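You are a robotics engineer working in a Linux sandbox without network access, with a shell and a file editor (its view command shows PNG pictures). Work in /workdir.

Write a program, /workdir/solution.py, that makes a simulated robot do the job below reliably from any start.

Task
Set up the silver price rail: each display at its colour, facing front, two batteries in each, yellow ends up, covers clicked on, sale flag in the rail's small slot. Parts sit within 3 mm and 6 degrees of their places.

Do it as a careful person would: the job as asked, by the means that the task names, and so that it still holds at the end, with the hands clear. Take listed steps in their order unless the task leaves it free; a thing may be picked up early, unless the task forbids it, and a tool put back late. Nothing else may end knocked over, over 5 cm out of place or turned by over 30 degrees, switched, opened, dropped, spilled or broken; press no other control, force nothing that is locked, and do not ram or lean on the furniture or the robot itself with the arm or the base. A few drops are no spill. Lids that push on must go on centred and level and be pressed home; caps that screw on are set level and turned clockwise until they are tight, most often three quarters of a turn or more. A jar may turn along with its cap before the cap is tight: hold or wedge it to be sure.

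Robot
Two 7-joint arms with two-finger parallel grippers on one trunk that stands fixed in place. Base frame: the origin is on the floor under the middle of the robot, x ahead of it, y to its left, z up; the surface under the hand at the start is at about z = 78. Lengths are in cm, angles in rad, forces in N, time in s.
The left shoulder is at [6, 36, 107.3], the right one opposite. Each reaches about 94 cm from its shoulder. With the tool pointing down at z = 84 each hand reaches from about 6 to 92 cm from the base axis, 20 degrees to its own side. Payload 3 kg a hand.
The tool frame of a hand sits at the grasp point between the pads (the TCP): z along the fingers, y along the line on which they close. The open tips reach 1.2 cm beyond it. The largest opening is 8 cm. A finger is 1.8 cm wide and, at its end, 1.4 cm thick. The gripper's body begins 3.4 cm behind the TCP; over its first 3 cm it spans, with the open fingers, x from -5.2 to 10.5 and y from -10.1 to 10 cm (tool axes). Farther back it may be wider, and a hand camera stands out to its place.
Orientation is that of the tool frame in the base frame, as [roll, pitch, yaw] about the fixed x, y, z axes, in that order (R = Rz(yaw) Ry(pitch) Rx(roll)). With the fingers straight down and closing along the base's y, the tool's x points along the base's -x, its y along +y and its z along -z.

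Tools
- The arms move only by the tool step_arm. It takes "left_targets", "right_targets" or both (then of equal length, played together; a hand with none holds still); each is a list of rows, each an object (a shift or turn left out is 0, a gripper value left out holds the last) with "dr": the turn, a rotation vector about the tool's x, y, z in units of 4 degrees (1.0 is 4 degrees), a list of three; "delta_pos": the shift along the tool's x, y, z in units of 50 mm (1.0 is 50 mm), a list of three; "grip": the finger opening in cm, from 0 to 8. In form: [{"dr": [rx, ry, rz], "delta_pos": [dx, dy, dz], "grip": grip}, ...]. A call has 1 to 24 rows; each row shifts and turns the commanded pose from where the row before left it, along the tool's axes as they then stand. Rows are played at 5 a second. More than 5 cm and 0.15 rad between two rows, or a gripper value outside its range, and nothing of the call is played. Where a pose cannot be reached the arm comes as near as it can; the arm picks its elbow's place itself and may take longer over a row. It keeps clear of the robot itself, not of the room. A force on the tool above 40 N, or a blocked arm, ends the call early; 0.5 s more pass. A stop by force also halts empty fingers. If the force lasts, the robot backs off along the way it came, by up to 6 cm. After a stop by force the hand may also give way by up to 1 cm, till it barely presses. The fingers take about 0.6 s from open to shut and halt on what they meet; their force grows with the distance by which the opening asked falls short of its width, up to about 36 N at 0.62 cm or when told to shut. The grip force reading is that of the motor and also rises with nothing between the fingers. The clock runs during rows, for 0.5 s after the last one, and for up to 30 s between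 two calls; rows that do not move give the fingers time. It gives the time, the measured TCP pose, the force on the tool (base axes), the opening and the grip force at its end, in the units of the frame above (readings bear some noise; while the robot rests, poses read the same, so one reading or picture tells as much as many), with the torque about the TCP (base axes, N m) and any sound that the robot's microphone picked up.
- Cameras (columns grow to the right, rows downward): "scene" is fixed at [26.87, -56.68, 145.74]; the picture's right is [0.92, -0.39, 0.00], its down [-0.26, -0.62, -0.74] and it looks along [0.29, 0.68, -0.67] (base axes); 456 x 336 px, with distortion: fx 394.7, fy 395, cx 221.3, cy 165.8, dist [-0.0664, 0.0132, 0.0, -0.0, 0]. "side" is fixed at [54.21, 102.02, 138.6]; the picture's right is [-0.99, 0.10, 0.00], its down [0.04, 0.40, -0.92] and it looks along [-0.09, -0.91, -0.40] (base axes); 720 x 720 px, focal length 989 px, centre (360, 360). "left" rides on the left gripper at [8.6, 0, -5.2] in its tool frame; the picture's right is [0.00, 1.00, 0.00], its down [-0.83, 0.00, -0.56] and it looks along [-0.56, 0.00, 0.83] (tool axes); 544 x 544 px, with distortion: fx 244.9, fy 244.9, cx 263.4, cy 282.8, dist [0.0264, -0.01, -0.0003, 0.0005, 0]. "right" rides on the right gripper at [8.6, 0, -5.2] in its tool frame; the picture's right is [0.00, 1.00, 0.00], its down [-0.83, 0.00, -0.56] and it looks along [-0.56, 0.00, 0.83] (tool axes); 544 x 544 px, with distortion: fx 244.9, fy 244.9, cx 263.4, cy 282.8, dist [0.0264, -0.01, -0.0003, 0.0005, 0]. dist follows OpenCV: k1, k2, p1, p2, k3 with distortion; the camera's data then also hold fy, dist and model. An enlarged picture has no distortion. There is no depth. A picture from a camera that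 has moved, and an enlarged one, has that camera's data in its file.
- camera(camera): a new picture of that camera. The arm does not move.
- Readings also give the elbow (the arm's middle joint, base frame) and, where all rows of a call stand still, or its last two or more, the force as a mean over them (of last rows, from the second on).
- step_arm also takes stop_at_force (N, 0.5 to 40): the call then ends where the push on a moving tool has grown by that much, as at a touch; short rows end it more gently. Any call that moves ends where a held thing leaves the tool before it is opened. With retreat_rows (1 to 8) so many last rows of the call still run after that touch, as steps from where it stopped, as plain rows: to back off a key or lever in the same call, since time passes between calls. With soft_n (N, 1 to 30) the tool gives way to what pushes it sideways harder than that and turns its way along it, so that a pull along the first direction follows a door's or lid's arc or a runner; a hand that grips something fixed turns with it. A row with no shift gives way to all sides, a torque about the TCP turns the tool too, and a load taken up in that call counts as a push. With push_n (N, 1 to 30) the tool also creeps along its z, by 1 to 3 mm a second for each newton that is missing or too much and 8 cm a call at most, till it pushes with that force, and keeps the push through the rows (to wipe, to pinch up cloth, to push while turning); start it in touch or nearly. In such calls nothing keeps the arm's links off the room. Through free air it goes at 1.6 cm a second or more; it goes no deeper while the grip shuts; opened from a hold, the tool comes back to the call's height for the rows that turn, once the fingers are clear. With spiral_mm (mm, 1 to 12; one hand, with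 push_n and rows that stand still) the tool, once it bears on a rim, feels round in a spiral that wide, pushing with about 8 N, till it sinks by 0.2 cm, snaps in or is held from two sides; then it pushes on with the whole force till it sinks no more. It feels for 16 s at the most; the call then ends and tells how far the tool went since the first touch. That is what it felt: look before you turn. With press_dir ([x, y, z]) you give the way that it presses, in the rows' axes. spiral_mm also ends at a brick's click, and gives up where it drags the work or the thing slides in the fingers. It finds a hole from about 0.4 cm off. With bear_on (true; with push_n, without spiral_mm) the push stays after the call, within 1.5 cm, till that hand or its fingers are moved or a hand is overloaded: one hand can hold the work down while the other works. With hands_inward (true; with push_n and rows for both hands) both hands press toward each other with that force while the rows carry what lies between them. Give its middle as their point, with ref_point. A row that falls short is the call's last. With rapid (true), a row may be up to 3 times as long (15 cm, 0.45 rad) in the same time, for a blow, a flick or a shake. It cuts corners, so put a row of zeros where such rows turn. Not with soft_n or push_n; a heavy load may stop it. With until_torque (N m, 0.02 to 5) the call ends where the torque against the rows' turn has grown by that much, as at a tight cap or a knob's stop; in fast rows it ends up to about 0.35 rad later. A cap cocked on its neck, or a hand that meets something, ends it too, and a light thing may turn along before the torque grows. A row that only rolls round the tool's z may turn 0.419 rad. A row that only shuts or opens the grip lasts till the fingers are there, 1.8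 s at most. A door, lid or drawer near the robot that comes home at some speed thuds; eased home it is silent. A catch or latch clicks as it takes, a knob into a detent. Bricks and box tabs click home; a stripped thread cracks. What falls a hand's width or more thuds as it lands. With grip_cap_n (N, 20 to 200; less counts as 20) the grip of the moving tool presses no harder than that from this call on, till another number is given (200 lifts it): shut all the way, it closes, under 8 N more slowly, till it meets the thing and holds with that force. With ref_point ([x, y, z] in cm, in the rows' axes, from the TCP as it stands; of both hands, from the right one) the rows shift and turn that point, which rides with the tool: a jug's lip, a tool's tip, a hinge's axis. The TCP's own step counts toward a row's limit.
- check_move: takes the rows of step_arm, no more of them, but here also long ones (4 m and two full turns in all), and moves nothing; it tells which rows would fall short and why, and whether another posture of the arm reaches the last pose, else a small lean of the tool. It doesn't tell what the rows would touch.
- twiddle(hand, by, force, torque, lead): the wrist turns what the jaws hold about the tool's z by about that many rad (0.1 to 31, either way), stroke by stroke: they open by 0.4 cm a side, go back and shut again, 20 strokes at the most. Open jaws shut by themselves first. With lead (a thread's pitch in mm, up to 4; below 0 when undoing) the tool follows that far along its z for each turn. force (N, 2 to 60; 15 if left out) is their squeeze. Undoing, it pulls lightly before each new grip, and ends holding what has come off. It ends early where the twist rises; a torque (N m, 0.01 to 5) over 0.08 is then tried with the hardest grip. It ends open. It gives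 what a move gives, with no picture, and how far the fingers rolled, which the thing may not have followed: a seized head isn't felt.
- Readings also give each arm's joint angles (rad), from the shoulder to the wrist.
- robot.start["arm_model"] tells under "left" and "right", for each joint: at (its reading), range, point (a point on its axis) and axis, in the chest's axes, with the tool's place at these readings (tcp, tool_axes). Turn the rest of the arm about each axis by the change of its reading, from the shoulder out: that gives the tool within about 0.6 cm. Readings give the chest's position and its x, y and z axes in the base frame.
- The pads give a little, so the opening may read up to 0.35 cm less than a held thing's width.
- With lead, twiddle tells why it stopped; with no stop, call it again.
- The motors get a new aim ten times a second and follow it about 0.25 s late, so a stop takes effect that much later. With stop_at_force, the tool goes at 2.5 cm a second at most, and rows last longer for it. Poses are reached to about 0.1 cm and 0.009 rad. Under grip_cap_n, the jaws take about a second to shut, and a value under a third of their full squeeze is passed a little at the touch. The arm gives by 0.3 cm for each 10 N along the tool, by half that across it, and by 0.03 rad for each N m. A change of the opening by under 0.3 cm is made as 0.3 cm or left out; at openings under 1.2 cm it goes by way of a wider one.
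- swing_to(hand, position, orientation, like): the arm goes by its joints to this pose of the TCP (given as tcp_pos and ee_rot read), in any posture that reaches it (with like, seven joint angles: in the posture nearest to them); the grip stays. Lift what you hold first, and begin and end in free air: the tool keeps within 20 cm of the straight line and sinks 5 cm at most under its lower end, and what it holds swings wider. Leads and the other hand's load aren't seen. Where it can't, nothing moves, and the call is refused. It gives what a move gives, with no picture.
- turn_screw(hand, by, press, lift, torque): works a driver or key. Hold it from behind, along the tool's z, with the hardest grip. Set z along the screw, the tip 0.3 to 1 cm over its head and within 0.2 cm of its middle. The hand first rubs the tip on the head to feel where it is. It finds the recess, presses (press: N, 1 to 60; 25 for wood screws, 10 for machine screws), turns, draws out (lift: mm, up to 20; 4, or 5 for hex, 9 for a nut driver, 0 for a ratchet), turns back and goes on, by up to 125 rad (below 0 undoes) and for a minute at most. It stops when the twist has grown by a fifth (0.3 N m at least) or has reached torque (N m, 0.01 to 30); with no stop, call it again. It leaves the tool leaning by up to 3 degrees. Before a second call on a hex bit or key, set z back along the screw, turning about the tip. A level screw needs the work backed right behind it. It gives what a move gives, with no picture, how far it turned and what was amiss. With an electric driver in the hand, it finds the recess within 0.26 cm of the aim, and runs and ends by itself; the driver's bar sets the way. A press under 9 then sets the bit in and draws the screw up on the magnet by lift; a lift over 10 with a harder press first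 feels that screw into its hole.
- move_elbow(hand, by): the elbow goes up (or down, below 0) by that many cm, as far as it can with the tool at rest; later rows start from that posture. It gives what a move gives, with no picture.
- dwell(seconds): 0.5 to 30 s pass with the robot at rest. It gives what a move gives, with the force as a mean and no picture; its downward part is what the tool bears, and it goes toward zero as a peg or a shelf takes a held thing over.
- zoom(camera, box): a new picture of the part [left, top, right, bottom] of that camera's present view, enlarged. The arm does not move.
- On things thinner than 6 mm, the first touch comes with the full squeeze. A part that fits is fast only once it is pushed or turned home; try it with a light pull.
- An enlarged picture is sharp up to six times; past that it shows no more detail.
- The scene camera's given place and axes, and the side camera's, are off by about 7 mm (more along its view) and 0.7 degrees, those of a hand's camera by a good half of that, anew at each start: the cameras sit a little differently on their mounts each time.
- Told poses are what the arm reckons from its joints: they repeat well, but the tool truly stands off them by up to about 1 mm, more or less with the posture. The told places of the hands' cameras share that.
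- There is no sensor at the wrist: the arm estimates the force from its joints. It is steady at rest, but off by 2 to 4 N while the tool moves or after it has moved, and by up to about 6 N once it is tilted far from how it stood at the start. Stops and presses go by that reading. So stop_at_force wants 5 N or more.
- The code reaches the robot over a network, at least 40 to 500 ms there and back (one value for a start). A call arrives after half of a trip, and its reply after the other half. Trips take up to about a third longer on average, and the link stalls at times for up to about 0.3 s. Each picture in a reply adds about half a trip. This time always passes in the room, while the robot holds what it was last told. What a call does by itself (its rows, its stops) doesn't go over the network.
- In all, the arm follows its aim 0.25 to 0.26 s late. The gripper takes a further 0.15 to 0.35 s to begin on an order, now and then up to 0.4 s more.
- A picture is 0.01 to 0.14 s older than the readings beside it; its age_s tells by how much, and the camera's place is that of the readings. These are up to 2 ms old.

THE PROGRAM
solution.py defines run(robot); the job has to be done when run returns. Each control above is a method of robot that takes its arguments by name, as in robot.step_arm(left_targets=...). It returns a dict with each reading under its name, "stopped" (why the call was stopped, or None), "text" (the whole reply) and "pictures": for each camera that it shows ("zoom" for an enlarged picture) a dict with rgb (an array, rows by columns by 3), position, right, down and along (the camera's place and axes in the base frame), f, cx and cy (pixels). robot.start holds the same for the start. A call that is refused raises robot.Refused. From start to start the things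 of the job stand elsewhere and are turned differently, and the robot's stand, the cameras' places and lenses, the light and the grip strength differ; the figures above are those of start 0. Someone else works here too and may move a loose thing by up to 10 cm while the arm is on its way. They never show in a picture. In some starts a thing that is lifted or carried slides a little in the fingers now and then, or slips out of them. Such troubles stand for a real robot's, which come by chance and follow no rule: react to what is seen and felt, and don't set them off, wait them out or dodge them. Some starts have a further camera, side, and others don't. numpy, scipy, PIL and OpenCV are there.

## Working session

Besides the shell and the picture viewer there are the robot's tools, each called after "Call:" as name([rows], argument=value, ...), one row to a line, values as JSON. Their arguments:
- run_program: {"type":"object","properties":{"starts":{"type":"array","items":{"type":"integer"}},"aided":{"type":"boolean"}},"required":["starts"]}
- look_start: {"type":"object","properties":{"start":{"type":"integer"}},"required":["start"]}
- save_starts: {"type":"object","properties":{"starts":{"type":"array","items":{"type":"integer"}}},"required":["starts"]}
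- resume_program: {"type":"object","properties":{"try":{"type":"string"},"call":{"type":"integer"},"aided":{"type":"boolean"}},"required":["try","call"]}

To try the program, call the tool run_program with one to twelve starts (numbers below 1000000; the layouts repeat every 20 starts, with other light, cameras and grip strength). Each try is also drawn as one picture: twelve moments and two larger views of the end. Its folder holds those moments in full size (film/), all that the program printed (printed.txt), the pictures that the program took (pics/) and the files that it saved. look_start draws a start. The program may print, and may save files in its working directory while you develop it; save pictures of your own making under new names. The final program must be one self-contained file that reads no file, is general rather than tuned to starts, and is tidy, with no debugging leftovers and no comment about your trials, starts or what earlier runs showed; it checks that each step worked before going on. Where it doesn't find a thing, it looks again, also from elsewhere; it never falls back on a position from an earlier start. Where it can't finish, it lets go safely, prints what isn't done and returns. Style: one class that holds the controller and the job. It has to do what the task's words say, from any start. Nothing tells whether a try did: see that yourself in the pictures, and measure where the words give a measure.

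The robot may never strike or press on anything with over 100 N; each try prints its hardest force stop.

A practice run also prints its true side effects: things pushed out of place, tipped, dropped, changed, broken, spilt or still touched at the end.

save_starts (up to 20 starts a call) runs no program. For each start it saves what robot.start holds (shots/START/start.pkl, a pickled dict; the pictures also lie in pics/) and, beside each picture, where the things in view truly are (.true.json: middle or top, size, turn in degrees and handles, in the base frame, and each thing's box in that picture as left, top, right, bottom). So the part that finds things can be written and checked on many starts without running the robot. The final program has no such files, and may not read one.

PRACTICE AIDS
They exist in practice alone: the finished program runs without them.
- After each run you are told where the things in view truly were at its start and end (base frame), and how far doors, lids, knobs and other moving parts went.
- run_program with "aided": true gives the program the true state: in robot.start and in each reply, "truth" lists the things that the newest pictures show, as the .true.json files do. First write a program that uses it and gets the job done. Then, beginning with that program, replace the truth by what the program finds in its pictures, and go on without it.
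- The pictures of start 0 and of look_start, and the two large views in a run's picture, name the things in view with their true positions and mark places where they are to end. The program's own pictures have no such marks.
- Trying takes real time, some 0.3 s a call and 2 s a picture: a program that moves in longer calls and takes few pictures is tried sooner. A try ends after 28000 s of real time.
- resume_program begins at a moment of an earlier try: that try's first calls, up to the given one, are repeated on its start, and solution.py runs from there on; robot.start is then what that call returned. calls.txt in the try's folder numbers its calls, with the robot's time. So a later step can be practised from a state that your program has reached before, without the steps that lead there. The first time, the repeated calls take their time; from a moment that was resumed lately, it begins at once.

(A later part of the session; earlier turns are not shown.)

Call:
run_program(starts=[80,81,82,83,84,85,86,87], aided=true)

```text
start 80: the program ran to its end; ended at 998 s after 514 calls; force stops 0; side effects: none; picture: runs/062_start80/film.png
truly, at the start (base frame, cm): price display middle [53.5, 4.1, 82.0], turned -90.0 degrees; battery middle [53.0, -16.0, 81.9], turned -90.0 degrees; battery middle [53.0, -20.5, 81.9], turned -90.0 degrees; price display middle [53.5, -7.3, 82.0], turned -90.0 degrees; battery middle [53.0, -25.0, 81.9], turned -90.0 degrees; battery middle [48.0, -16.0, 81.9], turned -90.0 degrees; price display middle [53.5, 15.5, 82.0], turned -90.0 degrees; battery middle [48.0, -20.5, 81.9], turned -90.0 degrees; battery middle [48.0, -25.0, 81.9], turned -90.0 degrees; sale flag middle [61.8, -23.5, 83.6], turned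 -90.0 degrees; battery cover middle [47.5, 4.1, 80.4], turned -90.0 degrees; battery cover middle [46.1, -10.5, 80.4], turned 142.0 degrees; battery cover middle [47.5, 15.5, 80.4], turned -90.0 degrees; parts board middle [55.2, -3.5, 79.6], turned -90.0 degrees; delivery note middle [74.4, -20.0, 78.0], turned -95.0 degrees; sample cup middle [79.0, 15.5, 80.9], turned -90.0 degrees
truly, at the end (base frame, cm): price display middle [62.5, 13.4, 84.4], turned -90.0 degrees; battery middle [62.5, 11.4, 86.6], turned -45.0 degrees; battery middle [62.5, 1.4, 86.6], turned -92.0 degrees; price display middle [62.5, 3.4, 84.4], turned -90.0 degrees; battery middle [62.6, -8.6, 86.6], turned -94.0 degrees; battery middle [62.5, 15.4, 86.6], turned 98.0 degrees; price display middle [62.5, -6.6, 84.4], turned -90.0 degrees; battery middle [62.5, 5.4, 86.6], turned -89.0 degrees; battery middle [62.5, -4.6, 86.6], turned -90.0 degrees; sale flag middle [62.5, -14.0, 85.8], turned -91.0 degrees; battery cover middle [62.5, 3.4, 88.2], turned -90.0 degrees; battery cover middle [62.5, -6.6, 88.2], turned 90.0 degrees; battery cover middle [62.5, 13.4, 88.2], turned -90.0 degrees
truly, parts that move: right bench drawer slides from 0 (shut) to 380 (open) mm: 0 at the start, 0 to 0 on the way, 0 at the end
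dR0- DROP@33 [-4. -3. 14.] refind@34 [-3.6 -1.1  2.1] up0.9; dR1; dL0- DROP@75 [-5. 10. 14.] refind@76 [-5.5  8.4  2. ] up1.0; dL1; dL0- DROP@119 [-4.  0. 15.] refind@120 [-5.4 -1.9  1.9] up1.0; dL1; bR1; bR1; bR1; bR1; bR1; bL0- DROP@270 [-5. 23. 20.] refind@271 [-4.4 27.9 -2.3] up-0.0; bR1 pass@291 ok; cR0- DROP@326 [-4. -8. 11.] refind@327 [-4.9 -7.7 -0.4] up0.0; cL0- shove@339 c-11.9 [ -5.2 -15.6]>[-7.3  9.5] r z-0.96 refind@347 [-4.3 14.9 -0.4] up0.0; cL0- shove@361 c-14.7 [-6.2  8.8]>[-5.3 12.2] l z-0.96 refind@369 [-3.7 17.7 -0.4] up0.0; cL1 pass@388 ok pass@401 ok; cL1; cL1; sR1; The price rail is set up.
real 2447 cpu 189 pics 169

start 81: the program ran to its end; ended at 1142 s after 617 calls; force stops 2, the hardest at 51 N; side effects: none; picture: runs/062_start81/film.png
truly, at the start (base frame, cm): price display middle [53.5, 19.1, 82.0], turned -90.0 degrees; battery middle [53.0, -1.0, 81.9], turned -90.0 degrees; battery middle [53.0, -5.5, 81.9], turned -90.0 degrees; price display middle [53.5, 7.7, 82.0], turned -90.0 degrees; battery middle [53.0, -10.0, 81.9], turned -90.0 degrees; battery middle [48.0, -1.0, 81.9], turned -90.0 degrees; price display middle [53.5, 30.5, 82.0], turned -90.0 degrees; battery middle [48.0, -5.5, 81.9], turned -90.0 degrees; battery middle [48.0, -10.0, 81.9], turned -90.0 degrees; sale flag middle [61.8, -8.5, 83.6], turned -90.0 degrees; battery cover middle [47.5, 19.1, 80.4], turned -90.0 degrees; battery cover middle [47.5, 7.7, 80.4], turned -90.0 degrees; battery cover middle [46.0, 33.1, 80.4], turned 112.0 degrees; parts board middle [55.3, 11.5, 79.6], turned -90.0 degrees; price rail middle [62.5, 16.0, 80.9], turned -90.0 degrees; crumpled paper middle [73.1, 9.5, 79.6]
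truly, at the end (base frame, cm): price display middle [62.5, 28.5, 84.4], turned -90.0 degrees; battery middle [62.5, 26.5, 86.6], turned 99.0 degrees; battery middle [62.5, 16.6, 86.6], turned -45.0 degrees; price display middle [62.5, 18.5, 84.4], turned -90.0 degrees; battery middle [62.5, 6.6, 86.6], turned -45.0 degrees; battery middle [62.6, 30.5, 86.6], turned -49.0 degrees; price display middle [62.5, 8.6, 84.4], turned -90.0 degrees; battery middle [62.6, 20.5, 86.6], turned 123.0 degrees; battery middle [62.4, 10.6, 86.6], turned -45.0 degrees; sale flag middle [62.5, 1.0, 85.8], turned -90.0 degrees; battery cover middle [62.5, 18.5, 88.2], turned -90.0 degrees; battery cover middle [62.5, 8.6, 88.2], turned -90.0 degrees; battery cover middle [62.5, 28.5, 88.2], turned 89.0 degrees
truly, parts that move: right bench drawer slides from 0 (shut) to 380 (open) mm: 0 at the start, 0 to 0 on the way, 0 at the end
dL1; dL1; dL0- DROP@75 [-4.  1. 15.] refind@76 [-4.4 -0.3  1.8] up1.0; dL1; bL1; bL1; bL1; bL0- DROP@177 [-3.  1. 13.] refind@178 [-4.2 -0.6  0.8] up1.0; bL1 nofit bat M103 0.30; bL0- DROP@222 [-5. -3. 13.] refind@223 [-6.  -5.2  0.7] up1.0; bL0- SLIP@242 z87.06 refind@243 [-6.1 -6.4  0.7] up1.0; bL0- SLIP@264 z94.24 refind@265 [-5.3 -3.8  0.7] up1.0; bL1 nofit bat M125 0.30; bL1; cL1; cL0- DROP@353 [-6.  3. 11.] refind@354 [-7.5  3.  -0.5] up1.0; cL2; cL0- shove@398 c1.5 [-5.1 -0.4]>[-10.4  -0.1] l z-0.90 refind@405 [-9.1  3.2 -0.9] up0.9; cL0- shove@417 c-1.5 [-6.7  6.6]>[-8.8  7.1] l z-1.00 refind@423 [-8.9  3.3 -1.4] up1.0; cL0- shove@437 c1.6 [-6.5  3.3]>[-10.    3.3] l z-0.96 refind@444 [-9.2  3.3 -1. ] up0.9; sL1; cL0- shove@476 c2.7 [-9.1 -2.9]>[-9.2 11.8] l z-1.00 refind@481 [-9.2  3.1 -1. ] up0.9; cL0- shove@493 c2.9 [-11.9   6.4]>[-8.6  7.1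] l z-1.00 refind@499 [-9.   3.1 -1. ] up0.9; cL0- shove@511 c3.0 [-11.7  -0.3]>[-9.  -0.9] l z-1.00 refind@518 [-8.9  3.1 -0.9] up0.5; cL0- shove@530 c10.2 [-6.2  6.6]>[-12.7   5.8] l z-0.96 refind@538 [-14.4   2.3  -0.4] up0.0; cR1 STOP@568  stop); the commanded pose is now the measured one STOP@570  stop); the commanded pose is now the measured one pass@557 ok slid 1.1 pass@570 ok pass@583 ok nofit dis M208 0.50 nofit dis M210 0.49; The price rail is set up.
real 2721 cpu 249 pics 208

start 82: the program ran to its end; ended at 1301 s after 585 calls; force stops 0; side effects: spray tipped; spray was pushed out of place; picture: runs/062_start82/film.png
truly, at the start (base frame, cm): price display middle [43.5, 9.1, 82.0], turned -90.0 degrees; battery middle [43.0, -11.0, 81.9], turned -90.0 degrees; battery middle [43.0, -15.5, 81.9], turned -90.0 degrees; price display middle [43.5, -2.3, 82.0], turned -90.0 degrees; battery middle [43.0, -20.0, 81.9], turned -90.0 degrees; battery middle [38.0, -11.0, 81.9], turned -90.0 degrees; price display middle [43.5, 20.5, 82.0], turned -90.0 degrees; battery middle [38.0, -15.5, 81.9], turned -90.0 degrees; battery middle [38.0, -20.0, 81.9], turned -90.0 degrees; sale flag middle [51.8, -18.5, 83.6], turned -90.0 degrees; battery cover middle [35.8, 8.6, 80.4], turned -117.0 degrees; battery cover middle [37.5, -2.3, 80.4], turned -90.0 degrees; battery cover middle [37.8, 21.4, 80.4], turned -105.0 degrees; sample cup middle [69.0, 20.5, 80.9], turned -90.0 degrees; spray bottle trigger middle [79.8, 7.0, 100.5], turned to -0.0 degrees (shut 0.0, open 20.0); tester cap middle [85.0, 20.5, 93.3], turned -90.0 degrees
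truly, at the end (base frame, cm): price display middle [52.5, 18.5, 84.4], turned -90.0 degrees; battery middle [52.5, 16.5, 86.6], turned -124.0 degrees; battery middle [43.0, -15.5, 81.9], turned -90.0 degrees; price display middle [60.0, 5.7, 80.9], turned -65.0 degrees; battery middle [52.5, -3.6, 86.6], turned -94.0 degrees; battery middle [52.4, 20.5, 86.6], turned -44.0 degrees; price display middle [52.5, -1.5, 84.4], turned -90.0 degrees; battery middle [38.0, -15.5, 81.9], turned -90.0 degrees; battery middle [52.5, 0.5, 86.6], turned -45.0 degrees; sale flag middle [52.4, -9.0, 85.8], turned -90.0 degrees; battery cover middle [35.8, 8.6, 80.4], turned -117.0 degrees; battery cover middle [52.5, -1.5, 88.2], turned -90.0 degrees; battery cover middle [52.5, 18.5, 88.2], turned -90.0 degrees
truly, parts that move: spray bottle trigger turns from 0 (shut) to 20 (open) degrees: -0 at the start, -0 to -0 on the way, -0 at the end; right bench drawer slides from 0 (shut) to 380 (open) mm: 0 at the start, 0 to 0 on the way, 0 at the end
dL0- DROP@33 [-6.  3. 14.] refind@34 [-6.7  6.2  2. ] up1.0; dL1- DROP@59 [-2.  3. 14.] nofit dis M43 0.39 refind@63 [7.6 0.4 0. ] up-0.7; dL0- nograsp@93 refind@94 [ 7.5 -0.3 -0. ] up-0.7; dL1; dL1; bL1; bR1; bR0- DROP@204 [-5. -6. 13.] refind@205 [-5.4 -4.6 -1. ] up-0.0; bR1 pass@224 ok pass@237 ok; bR0- DROP@272 [-5. -0. 13.] refind@273 [-6.6 -2.7  0.7] up1.0; bR1; cR1; cL1; sL1; dL0- shove@379 NOWAY refind@379 [ 7.4 -0.3 -0. ] up-0.7; dL0- shove@391 NOWAY refind@391 [ 7.4 -0.3 -0.1] up-0.6; dL0- shove@403 NOWAY refind@403 [ 7.4 -0.3 -0.2] up-0.6; dL0- shove@415 NOWAY refind@415 [ 7.4 -0.3 -0.2] up-0.6; dL0- shove@427 NOWAY refind@427 [ 7.4 -0.3 -0.1] up-0.6; dL0- shove@439 NOWAY refind@439 [ 7.4 -0.3 -0.2] up-0.6; dL0- shove@451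 NOWAY refind@451 [ 7.4 -0.3 -0.2] up-0.6; dL0- shove@463 NOWAY refind@463 [ 7.4 -0.3 -0. ] up-0.7; dL0- shove@475 NOWAY refind@475 [ 7.4 -0.3 -0.2] up-0.6; dL0- shove@487 NOWAY refind@487 [ 7.4 -0.3 -0. ] up-0.7; dL0- shove@499 NOWAY refind@499 [ 7.4 -0.2  0. ] up-0.7; dL0- shove@511 NOWAY refind@511 [ 7.4 -0.3 -0.1] up-0.6; dL0- shove@523 NOWAY refind@523 [ 7.4 -0.3 -0.2] up-0.6; dL0- shove@535 NOWAY refind@535 [ 7.4 -0.3 -0.1] up-0.6; dL0- shove@547 NOWAY refind@547 [ 7.4 -0.3  0. ] up-0.7; dL0- shove@571 NOWAY refind@571 [ 7.4 -0.3 -0.2] up-0.6; 

GAVE UP display a display could not be brought home
Stopped: a display could not be brought home. Not fitted: display, battery, battery, cover.
real 3062 cpu 402 pics 234

start 83: the program ran to its end; ended at 2085 s after 889 calls; force stops 1, the hardest at 40 N; side effects: none; picture: runs/062_start83/film.png
truly, at the start (base frame, cm): price display middle [48.5, 4.1, 82.0], turned -90.0 degrees; battery middle [48.0, -16.0, 81.9], turned -90.0 degrees; battery middle [48.0, -20.5, 81.9], turned -90.0 degrees; price display middle [48.5, -7.3, 82.0], turned -90.0 degrees; battery middle [48.0, -25.0, 81.9], turned -90.0 degrees; battery middle [43.0, -16.0, 81.9], turned -90.0 degrees; price display middle [48.5, 15.5, 82.0], turned -90.0 degrees; battery middle [43.0, -20.5, 81.9], turned -90.0 degrees; battery middle [43.0, -25.0, 81.9], turned -90.0 degrees; sale flag middle [56.8, -23.5, 83.6], turned -90.0 degrees; battery cover middle [44.1, 1.8, 80.4], turned 104.0 degrees; battery cover middle [44.2, -9.9, 80.4], turned 87.0 degrees; battery cover middle [42.5, 15.5, 80.4], turned -90.0 degrees; sample cup middle [74.0, 15.5, 80.9], turned -90.0 degrees; delivery note middle [69.4,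 -20.0, 78.0], turned -95.0 degrees; price rail middle [57.5, 1.0, 80.9], turned -90.0 degrees
truly, at the end (base frame, cm): price display middle [57.5, 13.5, 84.4], turned -90.0 degrees; battery middle [57.5, 11.5, 86.6], turned -2.0 degrees; battery middle [57.6, 1.5, 86.6], turned -46.0 degrees; price display middle [57.5, 3.5, 84.4], turned -90.0 degrees; battery middle [57.5, -8.5, 86.6], turned -97.0 degrees; battery middle [57.5, 15.5, 86.6], turned -45.0 degrees; price display middle [57.5, -6.5, 84.4], turned -90.0 degrees; battery middle [57.5, 5.5, 86.6], turned 122.0 degrees; battery middle [57.5, -4.5, 86.6], turned -91.0 degrees; sale flag middle [57.6, -14.0, 85.8], turned -90.0 degrees; battery cover middle [37.6, 0.7, 79.1], turned 89.0 degrees; battery cover middle [57.5, -6.5, 88.2], turned 90.0 degrees; battery cover middle [57.5, 13.5, 88.2], turned -90.0 degrees
truly, parts that move: right bench drawer slides from 0 (shut) to 380 (open) mm: 0 at the start, 0 to 0 on the way, 0 at the end
efind@34 [-3.9 -4.4  1.7] up0.7; dL0- DROP@55 [-3. 12. 14.] refind@56 [-4.6 10.2  1.2] up0.6; dL0- shove@70 c-17.9 [-0.1 10.2]>[-5.  10.2] l z-1.00 refind@78 [-8.  10.1 -0.4] up-0.0; dL1 pass@97 ok pass@110 ok; dL0- DROP@149 [-3.  3. 15.] refind@150 [-11.2   2.6  -0.5] up-0.0; dL0- shove@162 c-11.8 [ -4.5 -12.6]>[-4.2 10.5] l z-1.00 refind@167 [-5.2 -4.7  1. ] up0.5; dL1 pass@187 ok pass@200 ok; dL0- shove@230 c-17.1 [-0.  -4.7]>[-3.5 -4.7] l z-1.00 refind@238 [-6.  -4.8 -0.5] up-0.0; dR0- shove@250 c-2.2 [ -5.7 -12.6]>[-5.7  9.8] r z-0.96 refind@257 [-6.1 -3.3 -0.4] up-0.0; dR0- shove@271 c-3.5 [ -6.7 -11.1]>[-6.7  9.9] r z-1.00 STOP@277  stop); the commanded pose is now the measured one refind@278 [-6.1  5.9 -0.4] up-0.0; dL0- shove@290 c-14.8 [-6.7 -1.9]>[-6.7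 10. ] r z-1.00 refind@298 [-6.1 15.6 -0.5] up-0.0; dL0- shove@314 c-16.2 [-6.4  9.6]>[-6.4 12.4] l z-0.96 refind@322 [-5.8 18.1 -0.5] up-0.0; dL1 pass@341 ok nofit dis M99 0.66 pass@354 ok; bL1; bL1; bL1; bL0- DROP@459 [-3.  1. 13.] refind@460 [-4.7 -2.3  0.5] up1.0; bL1; bL1; bL1; cL0- DROP@545 [-4. -8. 11.] refind@546 [-6.9 -8.9 -0.6] up1.0; cL1; cL0- shove@581 c1.8 [ -4.5 -12.3]>[ -8.3 -12.7] l z-0.90 refind@589 [-9.8 -8.5 -0.6] up1.0; cR0- shove@602 c-1.5 [ -8.2 -12.5]>[-10.5 -12.5] r z-1.00 refind@612 [-10.9  -8.   -0.5] up1.0; cR1; sR1; cR0- shove@669 NOWAY refind@669 [-20.   -0.5  -1.8] up-0.0; cR0- shove@683 NOWAY refind@683 [-20.   -0.5  -1.8] up-0.0; cR0- shove@695 NOWAY refind@695 [-20.   -0.5  -1.8] up0.0; cR0- shove@707 NOWAY refind@707 [-20.   -0.5  -1.8] up0.0; cR0- shove@719 NOWAY refind@719 [-20.   -0.5  -1.8] up-0.0; cR0- shove@731 NOWAY refind@731 [-20.   -0.5  -1.8] up0.0; cR0- shove@743 NOWAY refind@743 [-20.   -0.5  -1.8] up-0.0; cR0- shove@755 NOWAY refind@755 [-20.   -0.5  -1.8] up-0.0; cR0- shove@767 NOWAY refind@767 [-20.   -0.5  -1.8] up-0.0; cR0- shove@779 NOWAY refind@779 [-20.   -0.5  -1.8] up0.0; cR0- shove@791 NOWAY refind@791 [-20.   -0.5  -1.8] up-0.0; cR0- shove@803 NOWAY refind@803 [-20.   -0.5  -1.8] up-0.0; cR0- shove@815 NOWAY refind@815 [-20.   -0.5  -1.8] up0.0; cR0- shove@827 NOWAY refind@827 [-20.   -0.5  -1.8] up0.0; cR0- shove@839 NOWAY refind@839 [-20.   -0.5  -1.8] up-0.0; cR0- shove@851 NOWAY refind@851 [-20.   -0.5  -1.8] up-0.0; cR0- shove@863 NOWAY refind@863 [-20.   -0.5  -1.8] up-0.0; cR0- shove@875 NOWAY refind@875 [-20.   -0.5  -1.8] up-0.0; 

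GAVE UP cover a cover could not be brought home
The price rail is set up.
real 4474 cpu 624 pics 327

start 84: the program ran to its end; ended at 5456 s after 2210 calls; force stops 0; side effects: none; picture: runs/062_start84/film.png
truly, at the start (base frame, cm): price display middle [53.5, 9.1, 82.0], turned -90.0 degrees; battery middle [53.0, -11.0, 81.9], turned -90.0 degrees; battery middle [53.0, -15.5, 81.9], turned -90.0 degrees; price display middle [53.5, -2.3, 82.0], turned -90.0 degrees; battery middle [53.0, -20.0, 81.9], turned -90.0 degrees; battery middle [48.0, -11.0, 81.9], turned -90.0 degrees; price display middle [53.5, 20.5, 82.0], turned -90.0 degrees; battery middle [48.0, -15.5, 81.9], turned -90.0 degrees; battery middle [48.0, -20.0, 81.9], turned -90.0 degrees; sale flag middle [61.8, -18.5, 83.6], turned -90.0 degrees; battery cover middle [47.5, 9.1, 80.4], turned -90.0 degrees; battery cover middle [47.5, -2.3, 80.4], turned -90.0 degrees; battery cover middle [46.3, 18.7, 80.4], turned 44.0 degrees; parts board middle [55.3, 1.5, 79.6], turned -90.0 degrees; price rail middle [62.5, 6.0, 80.9], turned -90.0 degrees; delivery note middle [74.4, -15.0, 78.0], turned -95.0 degrees
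truly, at the end (base frame, cm): price display middle [62.6, 18.5, 84.4], turned -90.0 degrees; battery middle [62.6, 16.5, 86.6], turned -91.0 degrees; battery middle [62.6, 6.5, 86.6], turned 136.0 degrees; price display middle [62.6, 8.5, 84.4], turned -90.0 degrees; battery middle [62.5, -3.5, 86.6], turned 45.0 degrees; battery middle [62.6, 20.5, 86.6], turned 56.0 degrees; price display middle [62.6, -1.5, 84.4], turned -90.0 degrees; battery middle [62.6, 10.5, 86.6], turned -101.0 degrees; battery middle [62.6, 0.5, 86.6], turned 123.0 degrees; sale flag middle [62.5, -9.0, 85.8], turned -90.0 degrees; battery cover middle [62.6, 8.5, 88.2], turned -90.0 degrees; battery cover middle [62.6, -1.5, 88.2], turned -90.0 degrees; battery cover middle [62.6, 18.5, 88.2], turned 90.0 degrees
truly, parts that move: right bench drawer slides from 0 (shut) to 380 (open) mm: 0 at the start, 0 to 0 on the way, 0 at the end; spray bottle trigger turns from 0 (shut) to 20 (open) degrees: -0 at the start, -0 to -0 on the way, -0 at the end
.0; dL0- shove@909 c36.3 [-10.8  11. ]>[-10.9   8.2] l z-1.00 refind@921 [-11.    2.9  -0.1] up0.4; dL0- shove@933 c44.4 [-11.   -4.9]>[-11.   -2.1] l z-1.00 refind@941 [-11.    3.2  -0.1] up0.4; dL0- shove@953 c46.2 [-10.8  11. ]>[-10.9   8.2] l z-1.00 refind@961 [-11.    2.9  -0.1] up0.4; dL0- shove@973 c54.3 [-11.   -4.9]>[-11.   -2.1] l z-1.00 refind@981 [-11.4   3.6  -0.5] up-0.0; bR0- shove@993 c23.5 [-6.4 -1.1]>[-4.4 -3.2] r z-0.90 refind@1005 [-3.   2.2 -1.2] up-0.0; bR0- nofit bat M188 0.30 nograsp@1072 pass@1064 FAILED refind@1081 [-3.   2.4 -1.1] up-0.0; bR0- nofit bat M198 0.30 nograsp@1145 pass@1137 FAILED refind@1154 [-3.   2.7 -1.1] up-0.0; bL0- nofit bat M208 0.30 nograsp@1218 pass@1210 FAILED refind@1227 [-3.   2.9 -1.1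] up-0.0; bL0- nofit bat M219 0.30 nograsp@1314 pass@1304 FAILED refind@1323 [-3.1  3.2 -1.1] up-0.0; bR0- nofit bat M229 0.30 nograsp@1406 pass@1398 FAILED refind@1415 [-3.   3.3 -1.1] up-0.0; bL0- nofit bat M239 0.30 nograsp@1479 pass@1471 FAILED refind@1488 [-3.   3.6 -1.1] up-0.0; bL0- nofit bat M250 0.30 nograsp@1571 pass@1563 FAILED refind@1580 [-3.   3.9 -1.1] up-0.0; bL0- nofit bat M257 0.30 nograsp@1615 pass@1607 FAILED refind@1624 [-3.   4.1 -1.1] up-0.0; bL0- nofit bat M264 0.30 nograsp@1657 pass@1649 FAILED refind@1666 [-3.   4.2 -1.1] up-0.0; bL0- nofit bat M271 0.30 nograsp@1701 pass@1693 FAILED refind@1710 [-3.1  4.4 -1.1] up-0.0; bL0- nofit bat M278 0.30 nograsp@1743 pass@1735 FAILED refind@1752 [-3.1  4.5 -1.1] up-0.0; bR1 nofit bat M285 0.30 pass@1779 ok pass@1792 ok; cL0- shove@1818 c22.7 [-15.9  -3. ]>[-15.9   0.5] l z-1.00 refind@1818 [-15.9   3.   -0.6] up1.0; cR0- shove@1832 c2.3 [-16.5   8.4]>[-16.5   4.2] r z-1.00 refind@1842 [-15.8  -0.9  -0.7] up1.0; cR1; dL0- shove@1882 c-1.5 [-6.6  7. ]>[-8.9  8.5] l z-1.00 refind@1894 [-12.5   3.5  -0.5] up-0.0; dL1 pass@1913 ok pass@1926 ok; bL1; bL0- DROP@1985 [-2. 12. 15.] refind@1986 [-3.  10.5  0.7] up1.0; cR0- shove@1998 c12.5 [ -6.6 -11.4]>[ -6.4 -21.2] r z-1.00 refind@2008 [ -6.3 -26.8  -0.6] up1.0; cR1; bL0- shove@2049 c17.4 [-4.  14.4]>[-4.  11.6] r z-0.96 refind@2057 [-3.6  7.8 -1. ] up-0.0; bL0- shove@2072 c-11.7 [-5.3  4. ]>[-4.9  6.8] l z-0.90 refind@2081 [-3.4  8.4 -1. ] up-0.0; bL1 nofit bat M367 0.35 pass@2100 ok pass@2113 ok; cL0- DROP@2148 [-4. 12. 13.] refind@2149 [-6.8 12.8 -0.6] up1.0; cL0- shove@2163 c-15.4 [-4.6  8.2]>[-10.2   9.2] l z-0.90 refind@2172 [-10.4  14.1  -0.6] up1.0; cL1; The price rail is set up.
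real 11364 cpu 1538 pics 719

start 85: the program ran to its end; ended at 2740 s after 1068 calls; force stops 6, the hardest at 48 N; side effects: none; picture: runs/062_start85/film.png
truly, at the start (base frame, cm): price display middle [48.5, 19.1, 82.0], turned -90.0 degrees; battery middle [48.0, -1.0, 81.9], turned -90.0 degrees; battery middle [48.0, -5.5, 81.9], turned -90.0 degrees; price display middle [48.5, 7.7, 82.0], turned -90.0 degrees; battery middle [48.0, -10.0, 81.9], turned -90.0 degrees; battery middle [43.0, -1.0, 81.9], turned -90.0 degrees; price display middle [48.5, 30.5, 82.0], turned -90.0 degrees; battery middle [43.0, -5.5, 81.9], turned -90.0 degrees; battery middle [43.0, -10.0, 81.9], turned -90.0 degrees; sale flag middle [56.8, -8.5, 83.6], turned -90.0 degrees; battery cover middle [42.5, 19.1, 80.4], turned -90.0 degrees; battery cover middle [42.5, 7.7, 80.4], turned -90.0 degrees; battery cover middle [42.5, 30.5, 80.4], turned -90.0 degrees; spray bottle trigger middle [84.8, 17.1, 100.5], turned to -0.0 degrees (shut 0.0, open 20.0); crumpled paper middle [68.1, 9.5, 79.6]; delivery note middle [69.4, -5.0, 78.0], turned -95.0 degrees
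truly, at the end (base frame, cm): price display middle [57.7, 28.5, 84.4], turned -90.0 degrees; battery middle [54.4, 18.1, 81.6], turned -87.0 degrees; battery middle [57.6, 16.6, 86.6], turned 12.0 degrees; price display middle [57.6, 18.5, 84.4], turned -90.0 degrees; battery middle [57.5, 6.5, 86.6], turned 123.0 degrees; battery middle [57.7, 30.5, 86.6], turned -44.0 degrees; price display middle [57.5, 8.5, 84.4], turned -90.0 degrees; battery middle [57.6, 20.5, 86.6], turned 123.0 degrees; battery middle [57.5, 10.6, 86.6], turned 123.0 degrees; sale flag middle [57.5, 1.0, 85.8], turned -91.0 degrees; battery cover middle [57.6, 18.5, 88.2], turned -90.0 degrees; battery cover middle [57.5, 8.5, 88.2], turned -90.0 degrees; battery cover middle [57.7, 28.5, 88.2], turned -90.0 degrees
truly, parts that move: spray bottle trigger turns from 0 (shut) to 20 (open) degrees: -0 at the start, -0 to -0 on the way, -0 at the end; right bench drawer slides from 0 (shut) to 380 (open) mm: 0 at the start, 0 to 0 on the way, 0 at the end
52 ok; bL1 nofit bat M134 0.39 pass@386 ok pass@399 ok; cL1; cL0- DROP@459 [-6.  3. 11.] refind@460 [-8.   2.6 -0.5] up1.0; cL0- shove@472 c0.2 [-5.3 -0.6]>[-10.2  -0.9] l z-0.96 refind@480 [-11.2   3.1  -0.5] up1.0; cL1; dL0- shove@520 c2.1 [-14.6   8.4]>[-8.1  6.7] l z-1.00 refind@528 [-7.7 13.3 -0.3] up-0.0; dL1 pass@547 ok pass@560 ok; bL0- DROP@595 [-3.  5. 13.] refind@596 [-3.4  2.   0.7] up1.0; bL0- shove@608 c-3.3 [-4.7 -0.6]>[-6.4  1.8] r z-0.90 refind@618 [-3.4  2.   0.7] up1.0; bL0- shove@634 c-3.7 [-3.2  4.3]>[-8.1  4.3] r z-0.96 refind@645 [-3.4  2.   0.7] up1.0; bL1; sL1; bL0- shove@703 c13.7 [-5.3  4.3]>[-6.4  1.5] l z-0.96 refind@711 [-3.4  1.9  0.7] up1.0; bL0- shove@723 c6.3 [-3.3  4.1]>[-8.2  4.1] r z-0.96 refind@734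 [-3.3  1.9  0.7] up1.0; bL0- shove@751 c20.6 [-5.4  0.4]>[-5.6  3.1] l z-0.96 refind@759 [-3.3  1.9  0.7] up1.0; bL0- shove@771 c16.3 [-3.   4.2]>[-7.9  4.2] r z-0.96 refind@782 [-3.4  2.   0.7] up1.0; bL0- shove@797 c25.0 [-4.8  5.9]>[-7.1  3. ] r z-0.90 LIMIT@809 (row 3: the arm would meet the other arm refind@808 [-3.3  1.9  0.7] up1.0; bL0- shove@822 c36.0 [-4.6  4.8]>[-6.4  2.4] r z-0.90 LIMIT@833 (row 2: the arm would meet the other arm LIMIT@834 (row 1: the arm would meet the other arm LIMIT@837 (row 4: the arm would meet the other arm LIMIT@838 (row 1: the arm would meet the other arm STOP@848 r arm); the commanded pose is now the measured one STOP@850 r arm); the commanded pose is now the measured one STOP@852 r arm); the commanded pose is now the measured one STOP@854 r arm); the commanded pose is now the measured one STOP@856 r arm); the commanded pose is now the measured one refind@832 [-3.4  2.   0.9] up1.0; bL0- shove@859 c22.1 [-5.6  0.7]>[-4.6 -0. ] r z-0.90 refind@871 [-3.2  2.   0.8] up1.0; bL0- shove@887 c45.0 [-4.5  4.2]>[-5.8  2. ] r z-0.90 refind@898 [-3.2  2.   0.7] up1.0; bL0- shove@912 c34.2 [-5.4 -0.3]>[-6.3  2.6] l z-0.96 refind@920 [-3.3  2.1  0.7] up1.0; bL0- shove@934 NOWAY refind@934 [-3.2  2.1  0.7] up1.0; bL0- shove@946 NOWAY refind@946 [-3.3  2.   0.7] up1.0; bL0- shove@958 NOWAY refind@958 [-3.3  2.1  0.8] up1.0; bL0- shove@970 c20.0 [-10.4  -0. ]>[-9.8  4.5] l z-0.96 refind@978 [-3.3  2.1  0.7] up1.0; bL0- shove@990 c56.1 [-4.6  4.9]>[-6.4  2.4] r z-0.90 refind@1000 [-3.3  2.1  0.7] up1.0; bL0- shove@1014 c26.3 [-2.6  4.5]>[-7.5  4.5] r z-0.96 refind@1026 [-3.3  2.   0.7] up1.0; 

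GAVE UP battery a battery could not be brought home
cL1; The price rail is set up.
real 5518 cpu 645 pics 332

start 86: the program ran to its end; ended at 798 s after 465 calls; force stops 0; side effects: none; picture: runs/062_start86/film.png
truly, at the start (base frame, cm): price display middle [48.5, 19.1, 82.0], turned -90.0 degrees; battery middle [48.0, -1.0, 81.9], turned -90.0 degrees; battery middle [48.0, -5.5, 81.9], turned -90.0 degrees; price display middle [48.5, 7.7, 82.0], turned -90.0 degrees; battery middle [48.0, -10.0, 81.9], turned -90.0 degrees; battery middle [43.0, -1.0, 81.9], turned -90.0 degrees; price display middle [48.5, 30.5, 82.0], turned -90.0 degrees; battery middle [43.0, -5.5, 81.9], turned -90.0 degrees; battery middle [43.0, -10.0, 81.9], turned -90.0 degrees; sale flag middle [56.8, -8.5, 83.6], turned -90.0 degrees; battery cover middle [40.9, 21.1, 80.4], turned -26.0 degrees; battery cover middle [43.1, 6.1, 80.4], turned -108.0 degrees; battery cover middle [42.5, 30.5, 80.4], turned -90.0 degrees; parts board middle [50.3, 11.5, 79.6], turned -90.0 degrees; sample cup middle [74.0, 30.5, 80.9], turned -90.0 degrees; price rail middle [57.5, 16.0, 80.9], turned -90.0 degrees
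truly, at the end (base frame, cm): price display middle [57.5, 28.5, 84.4], turned -90.0 degrees; battery middle [57.5, 26.5, 86.6], turned -91.0 degrees; battery middle [57.5, 16.5, 86.6], turned -48.0 degrees; price display middle [57.5, 18.5, 84.4], turned -90.0 degrees; battery middle [57.4, 6.5, 86.6], turned -45.0 degrees; battery middle [57.5, 30.5, 86.6], turned -46.0 degrees; price display middle [57.5, 8.5, 84.4], turned -90.0 degrees; battery middle [57.5, 20.5, 86.6], turned 121.0 degrees; battery middle [57.4, 10.5, 86.6], turned -46.0 degrees; sale flag middle [57.5, 1.0, 85.8], turned -90.0 degrees; battery cover middle [57.5, 18.5, 88.2], turned -90.0 degrees; battery cover middle [57.5, 8.5, 88.2], turned -90.0 degrees; battery cover middle [57.5, 28.5, 88.2], turned 89.0 degrees
truly, parts that move: right bench drawer slides from 0 (shut) to 380 (open) mm: 0 at the start, 0 to 0 on the way, 0 at the end; spray bottle trigger turns from 0 (shut) to 20 (open) degrees: -0 at the start, -0 to -0 on the way, -0 at the end
dL0- SLIP@33 z88.85 refind@34 [-9.1 14.5  1.1] up1.0; dL1; dL0- DROP@75 [-4. 10. 14.] refind@76 [-5.6  8.4  1.9] up1.0; dL1; dL1; bL1; bL1; bL1; bL0- DROP@199 [-3.  1. 13.] refind@200 [-4.7 -2.   0.7] up1.0; bL1; bL1; bL1; cL1; cL1; cL0- DROP@333 [-3. 12. 12.] refind@334 [-12.4  13.6  -0.4] up0.0; cL0- SLIP@355 z101.36 pass@353 FAILED refind@356 [-4.8  0.5  2.3] up0.0; cL0- SLIP@378 z87.55 refind@379 [-7.3 -1.  -0.4] up-0.0; cL1 pass@401 ok pass@414 ok; sL1; The price rail is set up.
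real 1973 cpu 161 pics 160

start 87: the program ran to its end; ended at 993 s after 486 calls; force stops 0; side effects: none; picture: runs/062_start87/film.png
truly, at the start (base frame, cm): price display middle [63.5, 4.1, 82.0], turned -90.0 degrees; battery middle [63.0, -16.0, 81.9], turned -90.0 degrees; battery middle [63.0, -20.5, 81.9], turned -90.0 degrees; price display middle [63.5, -7.3, 82.0], turned -90.0 degrees; battery middle [63.0, -25.0, 81.9], turned -90.0 degrees; battery middle [58.0, -16.0, 81.9], turned -90.0 degrees; price display middle [63.5, 15.5, 82.0], turned -90.0 degrees; battery middle [58.0, -20.5, 81.9], turned -90.0 degrees; battery middle [58.0, -25.0, 81.9], turned -90.0 degrees; sale flag middle [71.8, -23.5, 83.6], turned -90.0 degrees; battery cover middle [57.5, 4.1, 80.4], turned -90.0 degrees; battery cover middle [58.0, -10.0, 80.4], turned 83.0 degrees; battery cover middle [57.5, 15.5, 80.4], turned -90.0 degrees; parts board middle [65.2, -3.5, 79.6], turned -90.0 degrees; delivery note middle [84.4, -20.0, 78.0], turned -95.0 degrees; price rail middle [72.5, 1.0, 80.9], turned -90.0 degrees
truly, at the end (base frame, cm): price display middle [72.5, 13.5, 84.4], turned -90.0 degrees; battery middle [72.5, 11.5, 86.6], turned 88.0 degrees; battery middle [72.5, 1.5, 86.6], turned -90.0 degrees; price display middle [72.5, 3.5, 84.4], turned -90.0 degrees; battery middle [72.5, -8.5, 86.6], turned -89.0 degrees; battery middle [72.5, 15.5, 86.6], turned 124.0 degrees; price display middle [72.5, -6.5, 84.4], turned -90.0 degrees; battery middle [72.5, 5.4, 86.6], turned -90.0 degrees; battery middle [72.5, -4.5, 86.6], turned -97.0 degrees; sale flag middle [72.5, -14.0, 85.8], turned -90.0 degrees; battery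 cover middle [72.5, 3.5, 88.2], turned -90.0 degrees; battery cover middle [72.5, -6.5, 88.2], turned 90.0 degrees; battery cover middle [72.5, 13.5, 88.2], turned -90.0 degrees
truly, parts that move: right bench drawer slides from 0 (shut) to 380 (open) mm: 0 at the start, 0 to 0 on the way, 0 at the end
dR0- DROP@33 [-4. -2. 14.] refind@34 [-4.9 -0.   1.9] up1.0; dR1; dL1; dL1- DROP@99 [-2.  3. 15.]; dL1; bR0- DROP@134 [ -3. -16.  13.] refind@135 [ -4.4 -18.8   0.7] up1.0; bR1; bR2 slid 1.1 nofit bat M97 0.60 slid 2.4 slid 2.4 nofit bat M105 0.55 nofit bat M106 0.60; bR1; bR1; bL0- DROP@260 [-2.  5. 13.] refind@261 [-3.4  2.6  0.7] up1.0; bL1 pass@292 ok pass@305 ok; bL0- DROP@340 [-4.  8. 13.] refind@341 [-4.8  5.5  0.7] up1.0; bL1 nofit bat M153 0.30; cR1; cR1; cL1; sR2; The price rail is set up.
real 2341 cpu 167 pics 167
```

```bash
cd /workdir; ls; ls dev | head -80; wc -l dev/src/*.py dev/solution_v7_clean.py solution.py; cat dev/mk.sh
```

```text
dev
pics
runs
shots
solution.py
start0
adopt.py
b1.py
b2.py
c1.py
c2.py
c3.py
c4.py
c5.py
c6.py
c7.py
c8.py
c9.py
chk.py
col1.py
e1.py
e2.py
ed.py
fit1.py
fit2.py
h.py
hx.py
last.sh
late.py
lib.py
mk.sh
mont.py
moved.py
noplan.json
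off.py
one.py
p1.py
p2.py
p3.py
p4.py
p5.py
p6.py
pc.py
q1.py
q10.py
q2.py
q3.py
q4.py
q5.py
q6.py
q7.py
q8.py
q9.py
r1.py
r2.py
r3.py
r4.py
r5.py
r6.py
rep.py
runs.txt
s1.py
s2.py
solution_051.py
solution_v7_clean.py
src
src_v1
src_v2
src_v3
src_v4
src_v5
src_v6
src_v7
src_v8
stress.py
sx.py
t1.py
t10.py
t11.py
t12.py
t13.py
t2.py
t3.py
t4.py
t5.py
   379 dev/src/a_head.py
   233 dev/src/b_ctl.py
   260 dev/src/c_vis.py
   560 dev/src/d_job.py
  1397 dev/solution_v7_clean.py
  1556 solution.py
  4385 total
#!/bin/bash
# mk.sh [dev [state.pkl [extra.py]]] : builds solution.py from dev/src (with the dev wrapper if asked; state = resume from that dump)
cd /workdir/dev; cat src/*.py > ../solution.py
if [ "$1" = dev ]; then cat wrap.py >> ../solution.py; [ -n "$2" ] && echo "RESUME='$2'" >> ../solution.py; [ -n "$3" ] && cat $3 >> ../solution.py; fi
python3 -m py_compile ../solution.py; rm -rf ../__pycache__
```

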